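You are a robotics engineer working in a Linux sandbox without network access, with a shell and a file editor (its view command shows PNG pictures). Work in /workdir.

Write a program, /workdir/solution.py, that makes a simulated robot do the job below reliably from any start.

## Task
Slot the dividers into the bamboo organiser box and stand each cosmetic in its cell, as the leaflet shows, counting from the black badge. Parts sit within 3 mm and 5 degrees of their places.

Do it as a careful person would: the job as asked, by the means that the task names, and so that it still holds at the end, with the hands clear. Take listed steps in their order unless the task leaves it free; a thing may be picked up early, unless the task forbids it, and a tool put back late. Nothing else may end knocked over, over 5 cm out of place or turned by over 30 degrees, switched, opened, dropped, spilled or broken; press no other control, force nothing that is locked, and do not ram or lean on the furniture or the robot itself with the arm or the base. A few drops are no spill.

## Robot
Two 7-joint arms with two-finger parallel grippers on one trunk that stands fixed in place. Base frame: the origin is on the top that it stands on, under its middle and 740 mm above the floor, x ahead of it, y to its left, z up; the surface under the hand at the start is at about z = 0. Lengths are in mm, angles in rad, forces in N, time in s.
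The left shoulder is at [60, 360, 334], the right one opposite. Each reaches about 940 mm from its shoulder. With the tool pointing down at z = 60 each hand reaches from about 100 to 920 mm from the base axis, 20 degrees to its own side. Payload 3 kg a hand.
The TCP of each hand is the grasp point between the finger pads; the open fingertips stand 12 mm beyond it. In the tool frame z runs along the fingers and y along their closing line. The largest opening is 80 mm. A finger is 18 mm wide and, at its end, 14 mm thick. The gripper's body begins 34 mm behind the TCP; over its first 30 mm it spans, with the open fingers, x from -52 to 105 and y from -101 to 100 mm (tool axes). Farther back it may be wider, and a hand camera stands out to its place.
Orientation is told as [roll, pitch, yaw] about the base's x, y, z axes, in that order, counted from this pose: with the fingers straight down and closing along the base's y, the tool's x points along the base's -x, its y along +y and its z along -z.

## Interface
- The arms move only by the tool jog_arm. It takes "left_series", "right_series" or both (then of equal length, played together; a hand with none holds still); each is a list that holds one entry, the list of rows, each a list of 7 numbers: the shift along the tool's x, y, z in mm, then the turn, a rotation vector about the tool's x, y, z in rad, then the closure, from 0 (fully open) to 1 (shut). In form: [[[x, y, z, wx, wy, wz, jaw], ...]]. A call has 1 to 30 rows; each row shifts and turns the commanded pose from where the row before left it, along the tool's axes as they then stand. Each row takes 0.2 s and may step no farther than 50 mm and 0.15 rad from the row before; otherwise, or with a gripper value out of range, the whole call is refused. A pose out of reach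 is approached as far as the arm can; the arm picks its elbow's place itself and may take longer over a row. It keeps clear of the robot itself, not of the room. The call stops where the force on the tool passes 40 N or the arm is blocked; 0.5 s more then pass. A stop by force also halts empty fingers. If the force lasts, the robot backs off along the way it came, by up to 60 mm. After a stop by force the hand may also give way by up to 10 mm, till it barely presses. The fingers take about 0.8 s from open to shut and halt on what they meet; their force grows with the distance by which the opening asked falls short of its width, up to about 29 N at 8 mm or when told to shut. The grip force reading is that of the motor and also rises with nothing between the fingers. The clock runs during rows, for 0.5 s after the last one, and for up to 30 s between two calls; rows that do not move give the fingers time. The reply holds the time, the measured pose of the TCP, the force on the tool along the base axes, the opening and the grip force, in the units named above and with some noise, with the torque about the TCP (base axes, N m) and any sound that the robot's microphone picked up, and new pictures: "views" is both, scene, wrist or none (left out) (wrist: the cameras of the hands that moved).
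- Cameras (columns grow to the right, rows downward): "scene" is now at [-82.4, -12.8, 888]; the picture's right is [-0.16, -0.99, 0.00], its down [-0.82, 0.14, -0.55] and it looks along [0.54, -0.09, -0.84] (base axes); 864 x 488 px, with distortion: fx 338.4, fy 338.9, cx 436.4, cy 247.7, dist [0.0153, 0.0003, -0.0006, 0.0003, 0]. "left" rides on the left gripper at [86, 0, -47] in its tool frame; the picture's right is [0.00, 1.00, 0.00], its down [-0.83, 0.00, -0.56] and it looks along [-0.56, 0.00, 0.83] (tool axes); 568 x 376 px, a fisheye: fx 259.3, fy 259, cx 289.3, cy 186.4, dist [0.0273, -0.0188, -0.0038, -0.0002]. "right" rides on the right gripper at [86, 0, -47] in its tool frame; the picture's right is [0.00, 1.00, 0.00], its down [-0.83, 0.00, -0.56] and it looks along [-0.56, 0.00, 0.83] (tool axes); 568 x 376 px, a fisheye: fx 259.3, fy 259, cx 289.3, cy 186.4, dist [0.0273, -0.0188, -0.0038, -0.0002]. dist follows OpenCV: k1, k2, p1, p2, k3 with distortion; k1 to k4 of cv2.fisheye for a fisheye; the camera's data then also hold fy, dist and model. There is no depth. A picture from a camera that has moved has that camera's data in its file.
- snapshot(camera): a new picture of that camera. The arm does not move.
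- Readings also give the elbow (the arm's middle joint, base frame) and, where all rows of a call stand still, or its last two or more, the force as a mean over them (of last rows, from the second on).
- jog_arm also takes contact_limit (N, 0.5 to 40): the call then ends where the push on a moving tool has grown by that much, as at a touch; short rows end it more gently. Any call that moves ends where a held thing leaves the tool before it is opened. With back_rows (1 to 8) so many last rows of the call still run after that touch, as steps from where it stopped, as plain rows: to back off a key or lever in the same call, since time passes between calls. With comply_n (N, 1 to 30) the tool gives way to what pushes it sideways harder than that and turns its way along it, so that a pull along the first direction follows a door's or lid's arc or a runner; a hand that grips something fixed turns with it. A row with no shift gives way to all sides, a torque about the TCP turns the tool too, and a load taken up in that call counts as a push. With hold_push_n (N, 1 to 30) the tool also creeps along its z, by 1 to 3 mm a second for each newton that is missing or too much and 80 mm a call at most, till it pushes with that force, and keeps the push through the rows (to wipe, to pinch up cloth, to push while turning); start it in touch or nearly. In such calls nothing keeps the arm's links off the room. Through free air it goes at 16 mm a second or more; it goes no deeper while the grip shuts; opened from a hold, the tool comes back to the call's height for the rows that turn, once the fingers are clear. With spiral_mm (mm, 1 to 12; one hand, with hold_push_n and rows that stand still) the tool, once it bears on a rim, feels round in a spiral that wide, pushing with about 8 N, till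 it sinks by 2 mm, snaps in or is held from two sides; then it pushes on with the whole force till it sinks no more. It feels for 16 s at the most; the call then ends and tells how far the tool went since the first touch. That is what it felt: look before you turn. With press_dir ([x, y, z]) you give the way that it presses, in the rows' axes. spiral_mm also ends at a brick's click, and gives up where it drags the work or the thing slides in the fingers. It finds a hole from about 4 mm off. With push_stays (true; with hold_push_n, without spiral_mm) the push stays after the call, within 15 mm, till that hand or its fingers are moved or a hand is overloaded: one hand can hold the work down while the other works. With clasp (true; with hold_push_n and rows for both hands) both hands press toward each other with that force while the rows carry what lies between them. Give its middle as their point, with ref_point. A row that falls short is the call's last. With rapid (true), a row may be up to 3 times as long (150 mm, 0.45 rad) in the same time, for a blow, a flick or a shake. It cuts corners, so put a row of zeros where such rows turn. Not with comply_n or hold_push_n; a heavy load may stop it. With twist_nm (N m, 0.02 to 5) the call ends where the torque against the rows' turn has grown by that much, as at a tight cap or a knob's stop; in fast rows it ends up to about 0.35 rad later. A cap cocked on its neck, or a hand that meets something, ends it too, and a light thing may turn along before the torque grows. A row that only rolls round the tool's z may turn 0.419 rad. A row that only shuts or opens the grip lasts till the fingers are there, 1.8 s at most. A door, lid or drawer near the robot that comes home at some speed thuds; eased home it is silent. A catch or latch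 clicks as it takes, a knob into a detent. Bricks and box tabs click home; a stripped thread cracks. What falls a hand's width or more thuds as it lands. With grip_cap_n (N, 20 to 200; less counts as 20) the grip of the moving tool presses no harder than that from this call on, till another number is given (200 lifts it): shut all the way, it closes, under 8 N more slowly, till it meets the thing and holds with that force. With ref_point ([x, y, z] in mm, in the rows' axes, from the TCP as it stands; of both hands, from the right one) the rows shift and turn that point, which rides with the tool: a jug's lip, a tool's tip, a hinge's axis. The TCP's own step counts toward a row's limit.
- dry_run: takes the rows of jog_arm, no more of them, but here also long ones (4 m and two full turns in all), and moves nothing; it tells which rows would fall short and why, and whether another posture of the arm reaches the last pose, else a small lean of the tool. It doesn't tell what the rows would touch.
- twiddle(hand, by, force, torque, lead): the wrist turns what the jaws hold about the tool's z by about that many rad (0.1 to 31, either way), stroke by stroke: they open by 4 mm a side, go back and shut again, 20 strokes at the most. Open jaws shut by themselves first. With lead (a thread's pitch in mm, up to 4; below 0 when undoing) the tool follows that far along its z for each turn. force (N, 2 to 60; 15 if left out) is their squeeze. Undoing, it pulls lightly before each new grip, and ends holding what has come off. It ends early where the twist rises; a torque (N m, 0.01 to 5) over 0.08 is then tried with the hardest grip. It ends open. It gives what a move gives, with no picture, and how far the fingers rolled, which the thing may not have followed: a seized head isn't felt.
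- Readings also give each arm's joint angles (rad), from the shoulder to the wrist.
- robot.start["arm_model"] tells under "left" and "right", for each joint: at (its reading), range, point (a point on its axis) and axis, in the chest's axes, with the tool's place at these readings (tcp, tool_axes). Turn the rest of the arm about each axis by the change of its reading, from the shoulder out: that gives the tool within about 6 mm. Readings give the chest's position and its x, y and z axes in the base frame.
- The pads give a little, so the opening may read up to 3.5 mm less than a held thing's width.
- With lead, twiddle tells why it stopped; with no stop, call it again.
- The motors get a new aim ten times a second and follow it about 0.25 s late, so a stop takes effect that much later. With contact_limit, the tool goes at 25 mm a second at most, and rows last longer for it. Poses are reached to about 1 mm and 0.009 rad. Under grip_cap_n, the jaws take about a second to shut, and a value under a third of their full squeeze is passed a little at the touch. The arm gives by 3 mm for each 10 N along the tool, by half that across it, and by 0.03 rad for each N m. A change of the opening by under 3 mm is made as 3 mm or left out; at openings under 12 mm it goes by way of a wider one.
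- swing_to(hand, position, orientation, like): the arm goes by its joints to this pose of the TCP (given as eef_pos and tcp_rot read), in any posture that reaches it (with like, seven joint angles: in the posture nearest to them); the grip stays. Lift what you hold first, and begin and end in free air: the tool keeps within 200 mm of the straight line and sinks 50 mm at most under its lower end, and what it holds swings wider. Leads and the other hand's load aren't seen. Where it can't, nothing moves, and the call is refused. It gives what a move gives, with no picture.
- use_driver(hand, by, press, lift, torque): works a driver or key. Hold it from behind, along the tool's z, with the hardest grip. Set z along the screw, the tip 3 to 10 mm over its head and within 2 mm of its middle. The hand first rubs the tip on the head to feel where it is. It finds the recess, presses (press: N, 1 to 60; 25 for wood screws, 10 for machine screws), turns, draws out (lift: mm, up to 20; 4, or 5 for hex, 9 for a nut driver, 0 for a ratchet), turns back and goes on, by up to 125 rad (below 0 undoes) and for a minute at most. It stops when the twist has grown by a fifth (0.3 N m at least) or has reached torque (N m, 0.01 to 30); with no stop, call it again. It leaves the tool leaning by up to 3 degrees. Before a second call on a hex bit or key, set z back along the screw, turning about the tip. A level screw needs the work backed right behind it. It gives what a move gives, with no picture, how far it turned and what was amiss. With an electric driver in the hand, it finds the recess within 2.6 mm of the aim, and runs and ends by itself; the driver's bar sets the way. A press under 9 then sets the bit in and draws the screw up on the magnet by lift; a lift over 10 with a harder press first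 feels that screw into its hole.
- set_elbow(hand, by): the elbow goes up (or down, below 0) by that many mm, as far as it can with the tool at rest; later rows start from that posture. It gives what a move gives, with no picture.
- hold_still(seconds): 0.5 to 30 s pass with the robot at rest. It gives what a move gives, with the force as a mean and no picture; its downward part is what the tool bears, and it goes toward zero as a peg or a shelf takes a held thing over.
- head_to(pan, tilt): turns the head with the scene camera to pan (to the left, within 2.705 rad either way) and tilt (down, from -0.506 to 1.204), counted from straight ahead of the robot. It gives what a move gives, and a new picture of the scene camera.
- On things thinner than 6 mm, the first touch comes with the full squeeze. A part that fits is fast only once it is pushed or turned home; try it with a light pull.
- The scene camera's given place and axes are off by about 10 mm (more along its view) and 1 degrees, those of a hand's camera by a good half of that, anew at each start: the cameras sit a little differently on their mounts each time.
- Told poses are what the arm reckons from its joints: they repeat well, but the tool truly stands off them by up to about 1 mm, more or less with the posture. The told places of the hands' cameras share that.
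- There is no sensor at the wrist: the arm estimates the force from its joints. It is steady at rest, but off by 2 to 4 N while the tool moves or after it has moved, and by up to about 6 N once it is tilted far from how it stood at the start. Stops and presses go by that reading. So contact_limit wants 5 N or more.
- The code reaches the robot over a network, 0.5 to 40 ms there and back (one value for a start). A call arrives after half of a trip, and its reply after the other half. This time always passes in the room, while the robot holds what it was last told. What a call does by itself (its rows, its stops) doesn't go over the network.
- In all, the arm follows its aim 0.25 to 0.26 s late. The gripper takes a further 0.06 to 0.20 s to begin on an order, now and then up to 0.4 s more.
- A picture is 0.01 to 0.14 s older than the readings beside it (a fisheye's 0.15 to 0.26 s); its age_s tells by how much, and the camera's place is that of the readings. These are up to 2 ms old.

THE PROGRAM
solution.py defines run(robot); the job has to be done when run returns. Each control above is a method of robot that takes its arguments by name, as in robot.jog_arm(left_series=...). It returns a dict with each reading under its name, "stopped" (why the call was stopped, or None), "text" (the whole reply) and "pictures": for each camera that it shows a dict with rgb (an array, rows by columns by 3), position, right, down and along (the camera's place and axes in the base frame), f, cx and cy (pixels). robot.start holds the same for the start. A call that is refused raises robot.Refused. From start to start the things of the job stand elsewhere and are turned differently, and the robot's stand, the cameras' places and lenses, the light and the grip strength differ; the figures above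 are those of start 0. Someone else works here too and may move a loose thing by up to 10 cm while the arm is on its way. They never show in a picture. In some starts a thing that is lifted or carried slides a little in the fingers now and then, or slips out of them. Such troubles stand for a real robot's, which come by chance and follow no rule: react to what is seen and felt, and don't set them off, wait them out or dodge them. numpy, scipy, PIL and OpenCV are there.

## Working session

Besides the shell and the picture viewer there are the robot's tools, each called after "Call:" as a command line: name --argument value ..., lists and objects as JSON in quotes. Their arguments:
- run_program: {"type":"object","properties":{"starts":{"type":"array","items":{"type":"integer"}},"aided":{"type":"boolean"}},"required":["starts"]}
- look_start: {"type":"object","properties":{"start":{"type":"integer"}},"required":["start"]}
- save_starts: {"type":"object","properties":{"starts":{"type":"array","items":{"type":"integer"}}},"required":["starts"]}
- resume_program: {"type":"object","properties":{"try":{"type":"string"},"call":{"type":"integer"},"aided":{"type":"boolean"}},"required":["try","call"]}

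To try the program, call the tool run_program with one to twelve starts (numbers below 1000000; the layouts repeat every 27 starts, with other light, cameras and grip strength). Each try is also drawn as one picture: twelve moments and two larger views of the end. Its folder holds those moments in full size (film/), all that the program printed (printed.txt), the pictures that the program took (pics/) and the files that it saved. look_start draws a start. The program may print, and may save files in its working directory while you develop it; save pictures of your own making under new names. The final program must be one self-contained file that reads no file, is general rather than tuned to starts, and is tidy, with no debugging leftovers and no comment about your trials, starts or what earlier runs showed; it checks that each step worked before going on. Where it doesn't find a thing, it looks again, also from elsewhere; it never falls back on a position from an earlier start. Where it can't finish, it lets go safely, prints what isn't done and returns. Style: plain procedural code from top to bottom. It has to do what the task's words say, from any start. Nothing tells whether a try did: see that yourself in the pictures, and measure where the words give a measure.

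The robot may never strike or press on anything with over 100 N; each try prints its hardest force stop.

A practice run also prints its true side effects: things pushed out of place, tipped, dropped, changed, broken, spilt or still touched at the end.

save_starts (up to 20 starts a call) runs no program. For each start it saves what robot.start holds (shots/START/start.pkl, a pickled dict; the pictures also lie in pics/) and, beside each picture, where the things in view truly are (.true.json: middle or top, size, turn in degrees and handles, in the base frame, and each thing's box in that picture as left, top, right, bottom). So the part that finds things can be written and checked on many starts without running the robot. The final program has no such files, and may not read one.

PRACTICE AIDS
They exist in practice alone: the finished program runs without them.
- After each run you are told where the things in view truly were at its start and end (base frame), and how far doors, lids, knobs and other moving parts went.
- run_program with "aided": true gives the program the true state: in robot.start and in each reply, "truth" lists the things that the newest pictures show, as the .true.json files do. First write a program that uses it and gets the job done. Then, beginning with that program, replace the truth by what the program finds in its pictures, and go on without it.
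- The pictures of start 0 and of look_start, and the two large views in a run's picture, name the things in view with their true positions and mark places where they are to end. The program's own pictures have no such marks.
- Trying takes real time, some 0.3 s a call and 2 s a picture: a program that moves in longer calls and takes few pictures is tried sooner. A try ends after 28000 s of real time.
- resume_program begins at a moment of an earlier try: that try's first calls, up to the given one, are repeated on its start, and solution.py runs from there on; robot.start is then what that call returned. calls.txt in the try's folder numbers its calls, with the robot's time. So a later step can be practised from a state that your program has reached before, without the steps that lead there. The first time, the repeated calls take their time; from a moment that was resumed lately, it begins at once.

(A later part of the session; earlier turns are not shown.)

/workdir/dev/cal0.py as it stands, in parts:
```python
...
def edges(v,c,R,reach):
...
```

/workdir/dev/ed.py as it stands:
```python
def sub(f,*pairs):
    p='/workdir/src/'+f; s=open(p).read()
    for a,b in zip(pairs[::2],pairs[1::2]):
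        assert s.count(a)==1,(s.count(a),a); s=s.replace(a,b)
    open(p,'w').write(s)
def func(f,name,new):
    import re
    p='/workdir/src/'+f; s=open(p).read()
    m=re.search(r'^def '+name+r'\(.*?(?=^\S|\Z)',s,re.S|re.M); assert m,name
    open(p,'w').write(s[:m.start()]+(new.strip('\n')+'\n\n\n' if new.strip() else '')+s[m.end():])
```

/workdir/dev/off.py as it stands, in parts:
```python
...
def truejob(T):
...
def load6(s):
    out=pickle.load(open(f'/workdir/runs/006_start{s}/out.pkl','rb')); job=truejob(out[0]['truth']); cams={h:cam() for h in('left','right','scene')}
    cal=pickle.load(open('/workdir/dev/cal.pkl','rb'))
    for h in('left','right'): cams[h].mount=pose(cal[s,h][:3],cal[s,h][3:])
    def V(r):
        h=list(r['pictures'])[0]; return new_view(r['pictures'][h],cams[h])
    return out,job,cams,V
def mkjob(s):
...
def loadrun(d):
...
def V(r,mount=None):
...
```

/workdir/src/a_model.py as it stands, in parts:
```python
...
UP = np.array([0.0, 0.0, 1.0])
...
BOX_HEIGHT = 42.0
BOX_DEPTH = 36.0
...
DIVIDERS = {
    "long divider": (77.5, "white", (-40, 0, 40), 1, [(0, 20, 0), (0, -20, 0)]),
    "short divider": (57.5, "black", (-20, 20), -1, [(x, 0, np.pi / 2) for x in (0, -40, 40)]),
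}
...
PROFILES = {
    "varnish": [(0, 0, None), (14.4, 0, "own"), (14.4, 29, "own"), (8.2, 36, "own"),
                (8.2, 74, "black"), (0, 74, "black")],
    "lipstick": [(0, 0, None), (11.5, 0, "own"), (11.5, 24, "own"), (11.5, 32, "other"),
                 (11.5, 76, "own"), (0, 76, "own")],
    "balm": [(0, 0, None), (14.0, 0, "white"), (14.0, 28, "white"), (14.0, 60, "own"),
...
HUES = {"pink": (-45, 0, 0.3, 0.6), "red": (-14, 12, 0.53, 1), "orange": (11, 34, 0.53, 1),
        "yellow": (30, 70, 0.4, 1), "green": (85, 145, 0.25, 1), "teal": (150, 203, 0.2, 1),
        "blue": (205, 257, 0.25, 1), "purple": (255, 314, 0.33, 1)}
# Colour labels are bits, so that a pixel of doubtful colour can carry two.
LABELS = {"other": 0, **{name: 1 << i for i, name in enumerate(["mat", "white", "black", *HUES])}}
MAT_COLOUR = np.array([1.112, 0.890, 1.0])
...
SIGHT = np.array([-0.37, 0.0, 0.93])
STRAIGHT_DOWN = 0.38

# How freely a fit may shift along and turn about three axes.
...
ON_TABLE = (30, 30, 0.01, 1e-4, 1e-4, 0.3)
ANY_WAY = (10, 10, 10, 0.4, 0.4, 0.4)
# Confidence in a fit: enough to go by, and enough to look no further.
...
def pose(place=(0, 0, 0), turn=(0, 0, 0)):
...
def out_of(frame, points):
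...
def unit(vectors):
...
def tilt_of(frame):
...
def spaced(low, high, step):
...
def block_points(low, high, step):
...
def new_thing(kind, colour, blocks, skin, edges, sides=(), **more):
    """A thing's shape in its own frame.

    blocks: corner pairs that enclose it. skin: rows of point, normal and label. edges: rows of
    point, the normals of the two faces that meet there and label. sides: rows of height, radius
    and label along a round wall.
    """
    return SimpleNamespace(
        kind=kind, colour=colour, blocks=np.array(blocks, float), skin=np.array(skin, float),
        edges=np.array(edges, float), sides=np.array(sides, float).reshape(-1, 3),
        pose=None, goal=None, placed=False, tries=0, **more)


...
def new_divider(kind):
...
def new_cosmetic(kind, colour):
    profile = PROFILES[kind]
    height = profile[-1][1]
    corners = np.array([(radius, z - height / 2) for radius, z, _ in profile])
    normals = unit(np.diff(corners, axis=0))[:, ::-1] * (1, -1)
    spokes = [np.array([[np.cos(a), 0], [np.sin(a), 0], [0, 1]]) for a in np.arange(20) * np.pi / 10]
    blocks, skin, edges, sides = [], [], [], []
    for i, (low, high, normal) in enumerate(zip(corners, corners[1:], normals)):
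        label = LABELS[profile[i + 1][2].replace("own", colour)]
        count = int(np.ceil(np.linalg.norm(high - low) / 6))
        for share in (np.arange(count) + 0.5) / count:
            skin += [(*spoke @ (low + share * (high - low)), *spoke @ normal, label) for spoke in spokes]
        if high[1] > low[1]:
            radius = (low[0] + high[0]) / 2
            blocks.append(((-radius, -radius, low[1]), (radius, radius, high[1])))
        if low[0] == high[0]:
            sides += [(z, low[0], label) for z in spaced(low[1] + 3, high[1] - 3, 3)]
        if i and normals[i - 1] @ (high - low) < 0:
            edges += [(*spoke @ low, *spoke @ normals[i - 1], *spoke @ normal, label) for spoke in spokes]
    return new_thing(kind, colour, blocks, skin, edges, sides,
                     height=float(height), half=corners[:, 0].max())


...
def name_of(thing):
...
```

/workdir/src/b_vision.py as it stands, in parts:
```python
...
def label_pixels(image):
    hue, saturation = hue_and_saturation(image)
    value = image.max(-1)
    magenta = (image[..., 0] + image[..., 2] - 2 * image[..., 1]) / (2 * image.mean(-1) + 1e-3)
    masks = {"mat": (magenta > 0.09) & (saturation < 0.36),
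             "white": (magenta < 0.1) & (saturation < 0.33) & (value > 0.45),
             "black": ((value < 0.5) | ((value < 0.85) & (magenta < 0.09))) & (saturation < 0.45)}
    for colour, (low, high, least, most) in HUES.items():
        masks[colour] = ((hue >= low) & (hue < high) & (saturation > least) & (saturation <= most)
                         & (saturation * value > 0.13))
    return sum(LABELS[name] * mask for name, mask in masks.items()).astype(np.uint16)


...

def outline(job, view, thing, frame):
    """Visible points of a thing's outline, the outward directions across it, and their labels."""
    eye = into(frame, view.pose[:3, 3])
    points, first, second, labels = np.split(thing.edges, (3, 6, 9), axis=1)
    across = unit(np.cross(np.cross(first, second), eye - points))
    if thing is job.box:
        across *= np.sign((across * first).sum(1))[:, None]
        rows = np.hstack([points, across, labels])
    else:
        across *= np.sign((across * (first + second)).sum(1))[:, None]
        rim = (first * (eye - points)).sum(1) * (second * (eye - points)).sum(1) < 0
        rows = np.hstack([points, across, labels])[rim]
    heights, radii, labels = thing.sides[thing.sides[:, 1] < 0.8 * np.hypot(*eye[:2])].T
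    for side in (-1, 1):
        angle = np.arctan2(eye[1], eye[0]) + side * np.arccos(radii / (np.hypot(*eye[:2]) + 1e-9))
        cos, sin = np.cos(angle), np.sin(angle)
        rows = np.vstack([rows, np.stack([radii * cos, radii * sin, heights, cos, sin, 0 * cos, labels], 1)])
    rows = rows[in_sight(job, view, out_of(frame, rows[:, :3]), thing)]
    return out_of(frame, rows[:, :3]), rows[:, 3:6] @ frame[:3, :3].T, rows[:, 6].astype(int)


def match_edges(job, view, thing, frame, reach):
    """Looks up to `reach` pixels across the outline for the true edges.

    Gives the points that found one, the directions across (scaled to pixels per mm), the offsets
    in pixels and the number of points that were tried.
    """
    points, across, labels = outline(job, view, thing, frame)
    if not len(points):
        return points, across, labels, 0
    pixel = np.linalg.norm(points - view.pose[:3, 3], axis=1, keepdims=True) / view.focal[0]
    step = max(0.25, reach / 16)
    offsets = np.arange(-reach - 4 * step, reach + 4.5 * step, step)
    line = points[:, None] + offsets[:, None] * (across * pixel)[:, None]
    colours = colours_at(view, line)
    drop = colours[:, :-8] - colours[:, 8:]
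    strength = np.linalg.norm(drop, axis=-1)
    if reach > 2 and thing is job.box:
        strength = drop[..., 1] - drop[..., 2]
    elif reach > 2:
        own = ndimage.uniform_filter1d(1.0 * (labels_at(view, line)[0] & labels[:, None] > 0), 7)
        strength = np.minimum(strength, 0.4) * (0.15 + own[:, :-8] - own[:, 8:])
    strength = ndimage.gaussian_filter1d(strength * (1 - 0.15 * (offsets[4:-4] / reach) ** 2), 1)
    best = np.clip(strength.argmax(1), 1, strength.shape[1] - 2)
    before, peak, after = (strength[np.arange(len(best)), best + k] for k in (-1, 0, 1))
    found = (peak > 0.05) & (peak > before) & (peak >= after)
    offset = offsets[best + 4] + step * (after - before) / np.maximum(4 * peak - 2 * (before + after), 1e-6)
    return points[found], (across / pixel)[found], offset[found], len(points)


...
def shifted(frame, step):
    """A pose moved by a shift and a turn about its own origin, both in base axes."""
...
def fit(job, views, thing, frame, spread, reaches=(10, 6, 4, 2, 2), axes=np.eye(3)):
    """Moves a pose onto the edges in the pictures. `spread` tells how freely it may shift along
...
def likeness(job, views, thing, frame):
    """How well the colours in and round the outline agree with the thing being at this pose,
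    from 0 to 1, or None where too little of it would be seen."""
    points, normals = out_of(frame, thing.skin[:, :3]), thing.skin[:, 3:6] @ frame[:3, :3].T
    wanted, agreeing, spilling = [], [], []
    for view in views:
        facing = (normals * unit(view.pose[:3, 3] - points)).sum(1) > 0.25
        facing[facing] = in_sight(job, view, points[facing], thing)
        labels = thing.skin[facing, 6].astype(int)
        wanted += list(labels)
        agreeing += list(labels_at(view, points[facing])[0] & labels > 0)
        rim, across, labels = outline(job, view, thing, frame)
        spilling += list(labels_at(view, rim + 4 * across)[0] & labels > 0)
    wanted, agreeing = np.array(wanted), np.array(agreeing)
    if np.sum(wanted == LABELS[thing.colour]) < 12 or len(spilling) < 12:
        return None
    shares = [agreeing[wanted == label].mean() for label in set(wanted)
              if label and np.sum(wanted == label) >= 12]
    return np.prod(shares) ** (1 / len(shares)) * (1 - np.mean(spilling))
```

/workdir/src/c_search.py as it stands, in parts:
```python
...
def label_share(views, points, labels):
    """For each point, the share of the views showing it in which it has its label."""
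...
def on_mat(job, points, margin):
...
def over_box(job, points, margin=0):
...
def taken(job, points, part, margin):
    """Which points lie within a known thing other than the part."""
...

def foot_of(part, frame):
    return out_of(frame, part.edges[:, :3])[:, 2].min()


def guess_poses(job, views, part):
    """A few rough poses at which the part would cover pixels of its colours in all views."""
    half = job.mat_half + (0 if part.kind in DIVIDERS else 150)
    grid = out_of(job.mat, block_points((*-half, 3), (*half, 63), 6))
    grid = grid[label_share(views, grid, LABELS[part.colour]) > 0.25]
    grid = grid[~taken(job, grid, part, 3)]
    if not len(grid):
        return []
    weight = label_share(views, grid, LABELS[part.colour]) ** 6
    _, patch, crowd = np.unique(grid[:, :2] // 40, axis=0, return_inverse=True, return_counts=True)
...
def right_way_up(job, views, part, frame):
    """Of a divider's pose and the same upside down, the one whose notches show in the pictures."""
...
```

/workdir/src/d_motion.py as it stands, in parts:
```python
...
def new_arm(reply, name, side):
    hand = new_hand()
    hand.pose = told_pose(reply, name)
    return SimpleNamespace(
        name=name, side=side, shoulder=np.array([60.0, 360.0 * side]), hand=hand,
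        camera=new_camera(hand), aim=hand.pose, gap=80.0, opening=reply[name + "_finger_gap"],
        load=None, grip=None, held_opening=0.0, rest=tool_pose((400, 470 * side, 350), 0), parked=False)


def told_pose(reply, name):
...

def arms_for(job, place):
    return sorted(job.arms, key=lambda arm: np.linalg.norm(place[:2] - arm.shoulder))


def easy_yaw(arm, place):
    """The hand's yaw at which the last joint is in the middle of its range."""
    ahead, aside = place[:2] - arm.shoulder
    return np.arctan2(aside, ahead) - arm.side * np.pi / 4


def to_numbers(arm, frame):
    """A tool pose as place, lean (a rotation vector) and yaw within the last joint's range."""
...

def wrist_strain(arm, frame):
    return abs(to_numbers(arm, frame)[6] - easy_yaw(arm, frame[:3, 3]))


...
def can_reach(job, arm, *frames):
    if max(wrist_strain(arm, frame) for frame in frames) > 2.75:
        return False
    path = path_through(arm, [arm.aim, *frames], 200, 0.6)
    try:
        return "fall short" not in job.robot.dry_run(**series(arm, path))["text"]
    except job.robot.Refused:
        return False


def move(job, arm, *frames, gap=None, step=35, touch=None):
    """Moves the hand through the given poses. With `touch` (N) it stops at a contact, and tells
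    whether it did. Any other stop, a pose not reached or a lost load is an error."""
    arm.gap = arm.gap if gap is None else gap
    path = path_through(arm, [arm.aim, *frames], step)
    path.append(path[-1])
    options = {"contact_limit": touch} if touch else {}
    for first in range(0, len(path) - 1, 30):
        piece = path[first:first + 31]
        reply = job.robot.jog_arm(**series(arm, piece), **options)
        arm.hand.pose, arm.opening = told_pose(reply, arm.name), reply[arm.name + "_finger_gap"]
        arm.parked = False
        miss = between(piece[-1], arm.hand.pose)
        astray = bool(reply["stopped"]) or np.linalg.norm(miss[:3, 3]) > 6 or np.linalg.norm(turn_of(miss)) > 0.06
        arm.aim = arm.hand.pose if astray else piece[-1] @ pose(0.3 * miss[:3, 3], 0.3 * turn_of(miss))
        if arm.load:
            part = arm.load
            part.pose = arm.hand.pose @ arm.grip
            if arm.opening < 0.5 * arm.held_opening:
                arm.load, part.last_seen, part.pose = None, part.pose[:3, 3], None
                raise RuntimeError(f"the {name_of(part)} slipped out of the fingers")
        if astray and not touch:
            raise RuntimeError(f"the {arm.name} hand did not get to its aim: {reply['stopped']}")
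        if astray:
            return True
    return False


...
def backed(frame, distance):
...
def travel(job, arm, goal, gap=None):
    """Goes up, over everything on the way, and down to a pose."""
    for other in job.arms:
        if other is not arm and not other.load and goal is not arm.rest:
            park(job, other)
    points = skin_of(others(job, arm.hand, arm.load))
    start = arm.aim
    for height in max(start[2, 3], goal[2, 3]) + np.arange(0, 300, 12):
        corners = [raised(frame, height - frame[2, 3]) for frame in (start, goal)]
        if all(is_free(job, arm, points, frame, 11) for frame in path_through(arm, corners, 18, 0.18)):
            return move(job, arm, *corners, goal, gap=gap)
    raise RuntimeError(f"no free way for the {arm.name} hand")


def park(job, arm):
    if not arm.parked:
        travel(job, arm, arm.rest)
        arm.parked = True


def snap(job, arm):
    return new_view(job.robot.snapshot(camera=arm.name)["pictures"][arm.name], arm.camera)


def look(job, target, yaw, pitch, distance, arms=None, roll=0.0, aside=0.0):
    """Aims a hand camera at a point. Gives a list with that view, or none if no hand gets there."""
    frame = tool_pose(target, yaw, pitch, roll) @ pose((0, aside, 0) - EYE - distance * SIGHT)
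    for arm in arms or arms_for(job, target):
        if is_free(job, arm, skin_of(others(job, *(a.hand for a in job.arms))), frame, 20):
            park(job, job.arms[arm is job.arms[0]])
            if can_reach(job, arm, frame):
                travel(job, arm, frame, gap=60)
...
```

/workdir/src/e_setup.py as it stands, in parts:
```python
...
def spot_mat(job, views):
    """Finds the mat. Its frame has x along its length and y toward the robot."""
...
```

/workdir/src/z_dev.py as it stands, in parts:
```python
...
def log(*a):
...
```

Call:
resume_program --try "010_start7" --call 21

```text
start 7: the program ran to its end; ended at 29 s after 0 calls; force stops 0; side effects: none; picture: runs/011_start7/film.png
truly, at the start (base frame, mm): bamboo organiser box middle [467.0, -28.0, 29.0], turned 135.0 degrees; long divider middle [672.0, -148.0, 26.0], turned 135.0 degrees; long divider middle [633.0, -187.0, 26.0], turned 135.0 degrees; short divider middle [590.0, -230.0, 26.0], turned 135.0 degrees; short divider middle [552.0, -269.0, 26.0], turned 135.0 degrees; short divider middle [513.0, -308.0, 26.0], turned 135.0 degrees; nail varnish middle [297.0, 113.0, 45.0], turned 135.0 degrees; nail varnish middle [240.0, -42.0, 45.0], turned 135.0 degrees; nail varnish middle [400.0, 117.0, 45.0], turned 135.0 degrees; nail varnish middle [244.0, 60.0, 45.0], turned 135.0 degrees; lipstick tube middle [301.0, 216.0, 46.0], turned 135.0 degrees; lipstick tube middle [293.0, 11.0, 46.0], turned 135.0 degrees; lipstick tube middle [191.0, 7.0, 46.0], turned 135.0 degrees; balm stick middle [194.0, 110.0, 39.0], turned 135.0 degrees; balm stick middle [346.0, 64.0, 39.0], turned 135.0 degrees; balm stick middle [350.0, 166.0, 39.0], turned 135.0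 degrees
truly, at the end (base frame, mm): bamboo organiser box middle [467.0, -28.0, 29.0], turned 135.0 degrees; long divider middle [672.0, -148.0, 26.0], turned 135.0 degrees; long divider middle [633.0, -187.0, 26.0], turned 135.0 degrees; short divider middle [590.0, -230.0, 26.0], turned 135.0 degrees; short divider middle [552.0, -269.0, 26.0], turned 135.0 degrees; short divider middle [513.0, -308.0, 26.0], turned 135.0 degrees; nail varnish middle [297.0, 113.0, 45.0], turned 135.0 degrees; nail varnish middle [240.0, -42.0, 45.0], turned 135.0 degrees; nail varnish middle [400.0, 117.0, 45.0], turned 135.0 degrees; nail varnish middle [244.0, 60.0, 45.0], turned 135.0 degrees; lipstick tube middle [301.0, 216.0, 46.0], turned 135.0 degrees; lipstick tube middle [293.0, 11.0, 46.0], turned 135.0 degrees; lipstick tube middle [191.0, 7.0, 46.0], turned 135.0 degrees; balm stick middle [194.0, 110.0, 39.0], turned 135.0 degrees; balm stick middle [346.0, 64.0, 39.0], turned 135.0 degrees; balm stick middle [350.0, 166.0, 39.0], turned 135.0 degrees
```

```bash
cd /workdir && cat runs/011*/log.txt; python3 - <<'E'
import pickle
r=pickle.load(open('/workdir/shots/7/start.pkl','rb')); print(r['arm_model']['left'])
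E
```

```text
   0 clock: 28.6
left_eef_pos: [571.7, -90.4, 149.8]
left_tcp_rot: [-0.323, 0.479, -1.597]
left_force: [0.0, -1.4, 0.4]
left_wrist_torque: [0.22, -0.19, -0.22]
left_finger_gap: 60.0
left_finger_force: 0.0
left_joint angles: [0.82, 1.176, -0.159, 0.637, 0.012, 1.888, -0.801]
left_elbow: [289.9, 133.1, 379.9]
left hand out of reach, approached as far as the arm can: row 13 (row 13: the arm is stretched; short by 4.0 mm and 0.017 rad)
right_eef_pos: [400.3, -470.7, 349.8]
right_tcp_rot: [0.0, 0.0, 0.0]
right_force: [0.0, 1.9, 0.1]
right_wrist_torque: [-0.17, 0.1, 0.02]
right_finger_gap: 80.0
right_finger_force: 0.0
right_joint angles: [-0.145, -0.62, -0.152, 2.606, -0.096, 1.15, -0.23]
right_elbow: [-57.1, -354.9, 639.2]
left joints allow a turn about the tool's z of: [2.967, -2.967]
chest position: [-0.1, -0.0, 334.1]
chest axes: [[1.0, 0.0, 0.0], [0.0, 1.0, 0.0], [0.0, 0.0, 1.0]]
head pan, tilt: [0.082, 1.061]
{'at': [0.09058, 0.01745, 0.08587, 2.17189, -0.00209, 0.95173, 0.1775], 'range': [[-2.86234, 2.86234], [-1.72788, 1.72788], [-2.86234, 2.86234], [0.10472, 3.03687], [-2.86234, 2.86234], [-0.57596, 3.12414], [-3.64774, 2.07694]], 'point': [[60.0, 360.0, 0.0], [60.0, 360.0, 0.0], [65.5, 359.5, 316.0], [146.7, 345.0, 314.6], [501.8, 281.5, 159.1], [501.8, 281.5, 159.1], [588.4, 266.0, 52.2]], 'axis': [[0.0, 0.0, -1.0], [0.0904, 0.9959, 0.0], [-0.0174, 0.0016, -0.9998], [0.1755, 0.9845, -0.0015], [-0.8019, 0.1438, 0.5798], [0.1767, 0.9843, 0.0002], [-0.0006, -0.0001, 1.0]], 'slides': [False, False, False, False, False, False, False], 'tcp': [588.5, 266.0, -47.8], 'tool_axes': [[-1.0, 0.0001, -0.0006], [0.0001, 1.0, 0.0001], [0.0006, 0.0001, -1.0]]}
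```

```bash
cd /workdir && python3 - <<'E'
import pickle
for s in (2,3):
    out=pickle.load(open(f'/workdir/runs/006_start{s}/out.pkl','rb'))
    print([t for t in out[-1]['truth'] if t['tilt']>3])
exec(open('dev/ed.py').read())
func('d_motion.py','wrist_strain','''
def within_range(arm, frame):
    """Whether a pose leaves the elbow bent and the last joint short of its stops."""
    wrist, along = backed(frame, 207)[:3, 3] - arm.shoulder, frame[:3, 2]
    wrist -= 88 * unit(wrist - along * (wrist @ along))
    return np.linalg.norm(wrist) < 690 and abs(to_numbers(arm, frame)[6] - easy_yaw(arm, frame[:3, 3])) < 2.75
''')
sub('d_motion.py','max(wrist_strain(arm, frame) for frame in frames) > 2.75','not all(within_range(arm, frame) for frame in frames)',
'[60.0, 360.0 * side]','[60.0, 360.0 * side, 334.0]','np.linalg.norm(place[:2] - arm.shoulder)','np.linalg.norm(place - arm.shoulder)','ahead, aside = place[:2] - arm.shoulder','ahead, aside, _ = place - arm.shoulder',
'''def snap(job, arm):
''','''def snap(job, arm):
    take_readings(job, job.robot.hold_still(seconds=0.7))
''','''def arms_for(job, place):''','''def take_readings(job, reply):
    for arm in job.arms:
        arm.hand.pose, arm.opening = told_pose(reply, arm.name), reply[arm.name + "_finger_gap"]
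        if arm.load:
            arm.load.pose = arm.hand.pose @ arm.grip


def lose(part):
    part.last_seen, part.pose, part.placed = part.pose[:3, 3], None, False


def check_loads(job):
    for arm in job.arms:
        if arm.load and arm.opening < 0.5 * arm.held_opening:
            part, arm.load = arm.load, None
            lose(part)
            raise RuntimeError(f"the {name_of(part)} slipped out of the fingers")


def partner(job, arm):
    return job.arms[arm is job.arms[0]]


def arms_for(job, place):''',
'''        arm.hand.pose, arm.opening = told_pose(reply, arm.name), reply[arm.name + "_finger_gap"]
        arm.parked''','''        take_readings(job, reply)
        arm.parked''','''        if arm.load:
            part = arm.load
            part.pose = arm.hand.pose @ arm.grip
            if arm.opening < 0.5 * arm.held_opening:
                arm.load, part.last_seen, part.pose = None, part.pose[:3, 3], None
                raise RuntimeError(f"the {name_of(part)} slipped out of the fingers")
''','''        check_loads(job)
''','park(job, job.arms[arm is job.arms[0]])','park(job, partner(job, arm))',
'''    for other in job.arms:
        if other is not arm and not other.load and goal is not arm.rest:
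            park(job, other)
''','''    if goal is not arm.rest:
        park(job, partner(job, arm))
''','if not arm.parked:','if not arm.parked and not arm.load:')
sub('a_model.py','pose=None, goal=None,','pose=None, last_seen=None, goal=None,','''ANY_WAY = ''','''IN_HAND = (1.5, 0.5, 4, 0.01, 0.06, 0.01)
ANY_WAY = ''','STRAIGHT_DOWN = 0.38\n','')
sub('b_vision.py','''"black": ((value < 0.5) | ((value < 0.85) & (magenta < 0.09))) & (saturation < 0.45)}''','''"black": (dark | ((value < 0.85) & (magenta < 0.09))) & (saturation < 0.4)}''',
'''    masks = {"mat"''','''    dark = value < np.clip(0.72 * cv2.blur(value, (41, 41)), 0.48, 0.7)
    masks = {"mat"''',
'def outline(job, view, thing, frame):','def outline(job, view, thing, frame, creases=False):',
'''        rim = (first * (eye - points)).sum(1) * (second * (eye - points)).sum(1) < 0
        rows = np.hstack([points, across, labels])[rim]''','''        faces_seen = sum((normal * (eye - points)).sum(1) > 0 for normal in (first, second))
        rows = np.hstack([points, across, labels])[(faces_seen == 1) | (creases & (faces_seen == 2))]''',
'''    points, across, labels = outline(job, view, thing, frame)
    if not''','''    points, across, labels = outline(job, view, thing, frame, reach <= 2 and thing.kind in DIVIDERS)
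    if not''')
func('c_search.py','foot_of','''
def foot_of(part, frame):
    return out_of(frame, part.edges[:, :3])[:, 2].min()


def floor_at(job, points):
    """The height of the table, the mat or the box's floor under these points."""
    return job.level + np.where(over_box(job, points), BOX_HEIGHT - BOX_DEPTH, -8.0 * ~on_mat(job, points, 0))


def is_upright(part):
    return part.pose is not None and tilt_of(part.pose) < 0.07
''')
func('c_search.py','guess_poses','''
def guess_poses(job, views, part, near=None):
    """A few rough poses at which the part would cover pixels of its colours in all views:
    standing or lying anywhere, or in any attitude near a given place."""
    half = job.mat_half + (0 if part.kind in DIVIDERS else 150)
    grid = out_of(job.mat, block_points((*-half, 3), (*half, 63), 6))
    if near is not None:
        grid = grid[np.linalg.norm((grid - near)[:, :2], axis=1) < 110]
    grid = grid[label_share(views, grid, LABELS[part.colour]) > 0.25]
    grid = grid[~taken(job, grid, part, 3)]
    if not len(grid):
        return []
    _, patch, crowd = np.unique(grid[:, :2] // 40, axis=0, return_inverse=True, return_counts=True)
    weight = label_share(views, grid, LABELS[part.colour]) ** 6 / np.sqrt(crowd[patch.ravel()] + 10)
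    dice, count = job.dice, 4000
    skin = dice.choice(part.skin, 48, replace=False)
    halo = skin[:16, :3] + 9 * skin[:16, 3:6] + 9 * unit(skin[:16, :3] / part.blocks.max((0, 1)))
    probes, labels = np.vstack([skin[:, :3] - 2 * skin[:, 3:6], halo]), np.r_[skin[:, 6], skin[:16, 6]].astype(int)

    def rate(places, turns):
        points = places[:, None] + probes @ turns.transpose(0, 2, 1)
        share = label_share(views, points, labels)
        return (share * (points[..., 2] > floor_at(job, points) - 2))[:, :48].mean(1) - 0.7 * share[:, 48:].mean(1)

    angles = dice.uniform((-np.pi, -0.6, -np.pi), (np.pi, 0.6, np.pi), (count, 3))
    resting, lying = dice.random(count) < (1 if near is None else 0.3), dice.random(count) < 0.5
    angles[resting, 0], angles[resting, 1] = lying[resting] * np.pi / 2, 0
    turns = Rotation.from_euler("xyz", angles).as_matrix()
    anchors = dice.choice(part.skin[part.skin[:, 6] == LABELS[part.colour], :3], count) * (0.4, 0.4, 1)
    places = dice.choice(grid, count, p=weight / weight.sum()) - (turns @ anchors[..., None])[..., 0]
    places[resting, 2] = (floor_at(job, places) + np.where(lying, *part.blocks.max((0, 1))[1:]))[resting]
    scores = rate(places, turns)
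    for stride, kept in zip(np.geomspace(8, 0.7, 50), np.geomspace(400, 60, 50).astype(int)):
        best = np.argsort(-scores)[:kept]
        places, turns, scores, resting = places[best], turns[best], scores[best], resting[best]
        steps = dice.normal(0, stride, (kept, 3, 2)) * (dice.random((kept, 3, 2)) < 0.4)
        steps[:, 0] *= 3 if part.kind in DIVIDERS else 1
        steps = turns @ steps
        steps[resting] *= [(1, 0), (1, 0), (0, 1)]
        new_places, new_turns = places + steps[..., 0], Rotation.from_rotvec(steps[..., 1] / 35).as_matrix() @ turns
        new_scores = rate(new_places, new_turns)
        better = new_scores >= scores
        places[better], turns[better], scores[better] = new_places[better], new_turns[better], new_scores[better]
    guesses = []
    for i in np.argsort(-scores):
        if all(np.linalg.norm(places[i] - guess[:3, 3]) > (20 if near is None else 5) for guess in guesses):
            guesses.append(pose(places[i], Rotation.from_matrix(turns[i]).as_rotvec()))
    return guesses[:6]
''')
func('c_search.py','refit','''
def at_rest(job, part, frame):
    """The nearest pose in which the part stands, on either end, or lies flat on the floor."""
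    standing = abs(frame[2, 2]) > 0.7
    axis = frame[:3, 2] if standing else frame[:3, 1]
    if not standing and part.kind in PROFILES:
        axis = unit(UP - frame[:3, 2] * frame[2, 2])
    axis = axis * np.sign(axis[2])
    frame = shifted(frame, np.r_[0, 0, 0, unit(np.cross(axis, UP)) * np.arccos(min(axis[2], 1))])
    return pose(UP * (floor_at(job, frame[:3, 3]) - foot_of(part, frame))) @ frame


def refit(job, views, part, frame, spread, reaches=(6, 4, 3, 2, 2)):
    """Fits a part to the views. Gives the confidence in the fit, from 0 to 1, and the pose."""
    frame, match = fit(job, views, part, frame, spread, reaches)
    if part.kind in DIVIDERS:
        frame = right_way_up(job, views, part, frame)
    skin = out_of(frame, part.skin[:, :3])
    buried = np.mean(taken(job, skin, part, -1) | (skin[:, 2] < floor_at(job, skin) - 3))
    return match * (likeness(job, views, part, frame) or 0) * max(1 - 3 * buried, 0), frame


def best_fit(job, views, part, guesses):
    """The best fit near any of the guesses, with a leaning toward poses at rest."""
    best = 0.0, None
    for guess in guesses:
        confidence, frame = refit(job, views, part, guess, ANY_WAY)
        fits = [refit(job, views, part, at_rest(job, part, start), ON_TABLE) for start in (guess, frame)]
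        best = max(best, (0.88 * confidence, frame), *fits, key=lambda found: found[0])
    return best
''')
func('c_search.py','search','''
def candidates(job, views, part):
    """Where the part may stand or lie, as pairs of confidence and pose, the best first."""
    found = []
    for guess in guess_poses(job, views, part):
        nearest = sorted(views, key=lambda view: np.linalg.norm(view.pose[:3, 3] - guess[:3, 3]))[:5]
        confidence, frame = refit(job, nearest, part, guess, ON_TABLE)
        found.append((confidence * newness(job, part, frame), frame))
    return sorted(found, key=lambda candidate: -candidate[0])


def newness(job, part, frame):
    """Discounts a look-alike beside the mat that has been lying there all along."""
    if on_mat(job, frame[:3, 3], 10):
        return 1.0
    return max(1 - 2 * (likeness(job, job.first_views, part, frame) or 0), 0.3)
''')
sub('a_model.py','(11.5, 24, "own"), (11.5, 32, "other")','(11.5, 25, "own"), (11.5, 31, "gold")','''LABELS = {"other": 0, **{name: 1 << i for i, name in enumerate(["mat", "white", "black", *HUES])}}''','''LABELS = {name: 1 << i for i, name in enumerate(["mat", "white", "black", *HUES])}''','0.33, 1)}','0.33, 1), "gold": (8, 60, 0.3, 1)}','spaced(low[1] + 3, high[1] - 3, 3)','spaced(low[1] + 2, high[1] - 2, 3)')
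sub('b_vision.py','''    shares = [agreeing[wanted == label].mean() for label in set(wanted)
              if label and np.sum(wanted == label) >= 12]
    return np.prod(shares) ** (1 / len(shares)) * (1 - np.mean(spilling))''','''    labels, counts = np.unique(wanted, return_counts=True)
    shares = [max(agreeing[wanted == label].mean(), 0.05) for label in labels]
    return np.exp(np.average(np.log(shares), weights=np.sqrt(counts))) * (1 - np.mean(spilling))''')
E
cat > dev/t.py <<'E'
exec(open('/workdir/dev/off.py').read())
for d in sys.argv[1:]:
    o=loadrun(d); job=mkjob(o['job']); T=truejob(o['truth']); vs=[V(r) for r in o['pics'] if 'overview' in r['stack']][:8]; job.first_views=vs
    print(spot_mat(job,vs),job.mat[:3,3],job.mat_half)
    job.parts=truejob(o['truth']).parts
    for p in job.parts: p.pose=None
    for p in job.parts[::-1]:
        t=time.time(); c=candidates(job,vs,p); p.pose=c[0][1]
        e=min([p.pose[:3,3]-q.pose[:3,3] for q in T.parts if name_of(q)==name_of(p)],key=np.linalg.norm)
        q=new_divider(p.kind) if p.kind in DIVIDERS else new_cosmetic(p.kind,p.colour)
        print(name_of(p),np.array([x[0] for x in c[:3]]),e,round(np.degrees(tilt_of(p.pose))),round(time.time()-t,1),'ghost',np.array([x[0] for x in candidates(job,vs,q)[:1]]))
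E
python3 dev/t.py 010_start2 009_start7
```

```text
[{'name': 'nail varnish', 'centre': [507.0, 175.0, 23.0], 'size': [30.0, 30.0, 74.0], 'yaw': 143.0, 'tilt': 91, 'foot_top_z': [1.0, 44.0]}]
[{'name': 'long divider', 'centre': [602.0, -329.0, 18.0], 'size': [155.0, 4.0, 36.0], 'yaw': 90.0, 'tilt': 115, 'foot_top_z': [8.0, 27.0]}, {'name': 'nail varnish', 'centre': [501.0, 72.0, 23.0], 'size': [30.0, 30.0, 74.0], 'yaw': 159.0, 'tilt': 91, 'foot_top_z': [5.0, 40.0]}]
True [ 504.   -100.      8.23] [338. 164.]
yellow balm [0.59 0.11 0.  ] [ 0.19 -0.14  0.23] 0 0.6 ghost [0.13]
blue balm [0.69] [ 0.29 -0.08  0.23] 0 0.5 ghost [0.06]
green balm [0.64] [-0.47 -0.05  0.23] 0 0.5 ghost [0.]
orange lipstick [0.84] [-0.42  0.16  0.23] 0 0.5 ghost [0.18]
red lipstick [0.79] [-0.29  0.07  0.23] 0 0.5 ghost [0.07]
pink lipstick [0.76] [0.08 0.05 0.23] 0 0.5 ghost [0.]
yellow varnish [0.76 0.16 0.16] [-0.45 -0.07  0.23] 0 0.7 ghost [0.05]
purple varnish [0.72] [ 0.24 -0.49  0.23] 0 0.5 ghost [0.]
teal varnish [0.62 0.04] [-0.12  0.2   0.23] 0 0.5 ghost [0.05]
red varnish [0.71] [-0.16 -0.12  0.23] 0 0.5 ghost [0.06]
black short divider [0.56 0.54 0.51] [-0.74  0.66  0.23] 0 0.6 ghost [0.57]
black short divider [0.57 0.55 0.51] [-0.74  0.64  0.23] 0 0.6 ghost [0.57]
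black short divider [0.56 0.55 0.51] [-0.74  0.65  0.23] 0 0.6 ghost [0.56]
white long divider [0.65 0.55 0.33] [-0.5   0.19  0.23] 0 0.8 ghost [0.65]
white long divider [0.65 0.54 0.31] [-0.5   0.18  0.23] 0 0.9 ghost [0.66]
True [427.68 -66.64   7.44] [339.39 165.73]
yellow balm [0.54] [ 0.02  0.15 -0.56] 0 0.5 ghost [0.13]
blue balm [0.57] [ 1.39 -0.22 -0.56] 0 0.5 ghost [0.14]
green balm [0.61] [ 0.58 -1.21 -0.56] 0 0.5 ghost [0.]
orange lipstick [0.65] [ 1.54 -0.62 -0.56] 0 0.5 ghost [0.04]
red lipstick [0.46 0.1 ] [ 1.69 -0.15 -0.56] 0 0.5 ghost [0.09]
pink lipstick [0.57] [-0.37 -0.26 -0.56] 0 0.5 ghost [0.]
yellow varnish [0.53] [ 0.64 -0.39 -0.56] 0 0.5 ghost [0.06]
purple varnish [0.56] [-0.04  0.32 -0.56] 0 0.5 ghost [0.]
teal varnish [0.53] [ 2.43 -0.88 -0.56] 0 0.5 ghost [0.06]
red varnish [0.54 0.06 0.06] [ 0.53  0.04 -0.56] 0 0.6 ghost [0.07]
black short divider [0.47 0.44 0.41] [ 0.77  0.11 -0.56] 0 0.6 ghost [0.45]
black short divider [0.44 0.41] [ 2.65  1.54 -0.56] 0 0.6 ghost [0.45]
black short divider [0.43 0.4 ] [ 2.53  1.29 -0.56] 0 0.5 ghost [0.43]
white long divider [0.53 0.53 0.26] [ 0.16  1.97 -0.56] 0 0.8 ghost [0.55]
white long divider [0.53 0.53 0.28] [ 0.15  1.95 -0.56] 0 0.8 ghost [0.53]
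```

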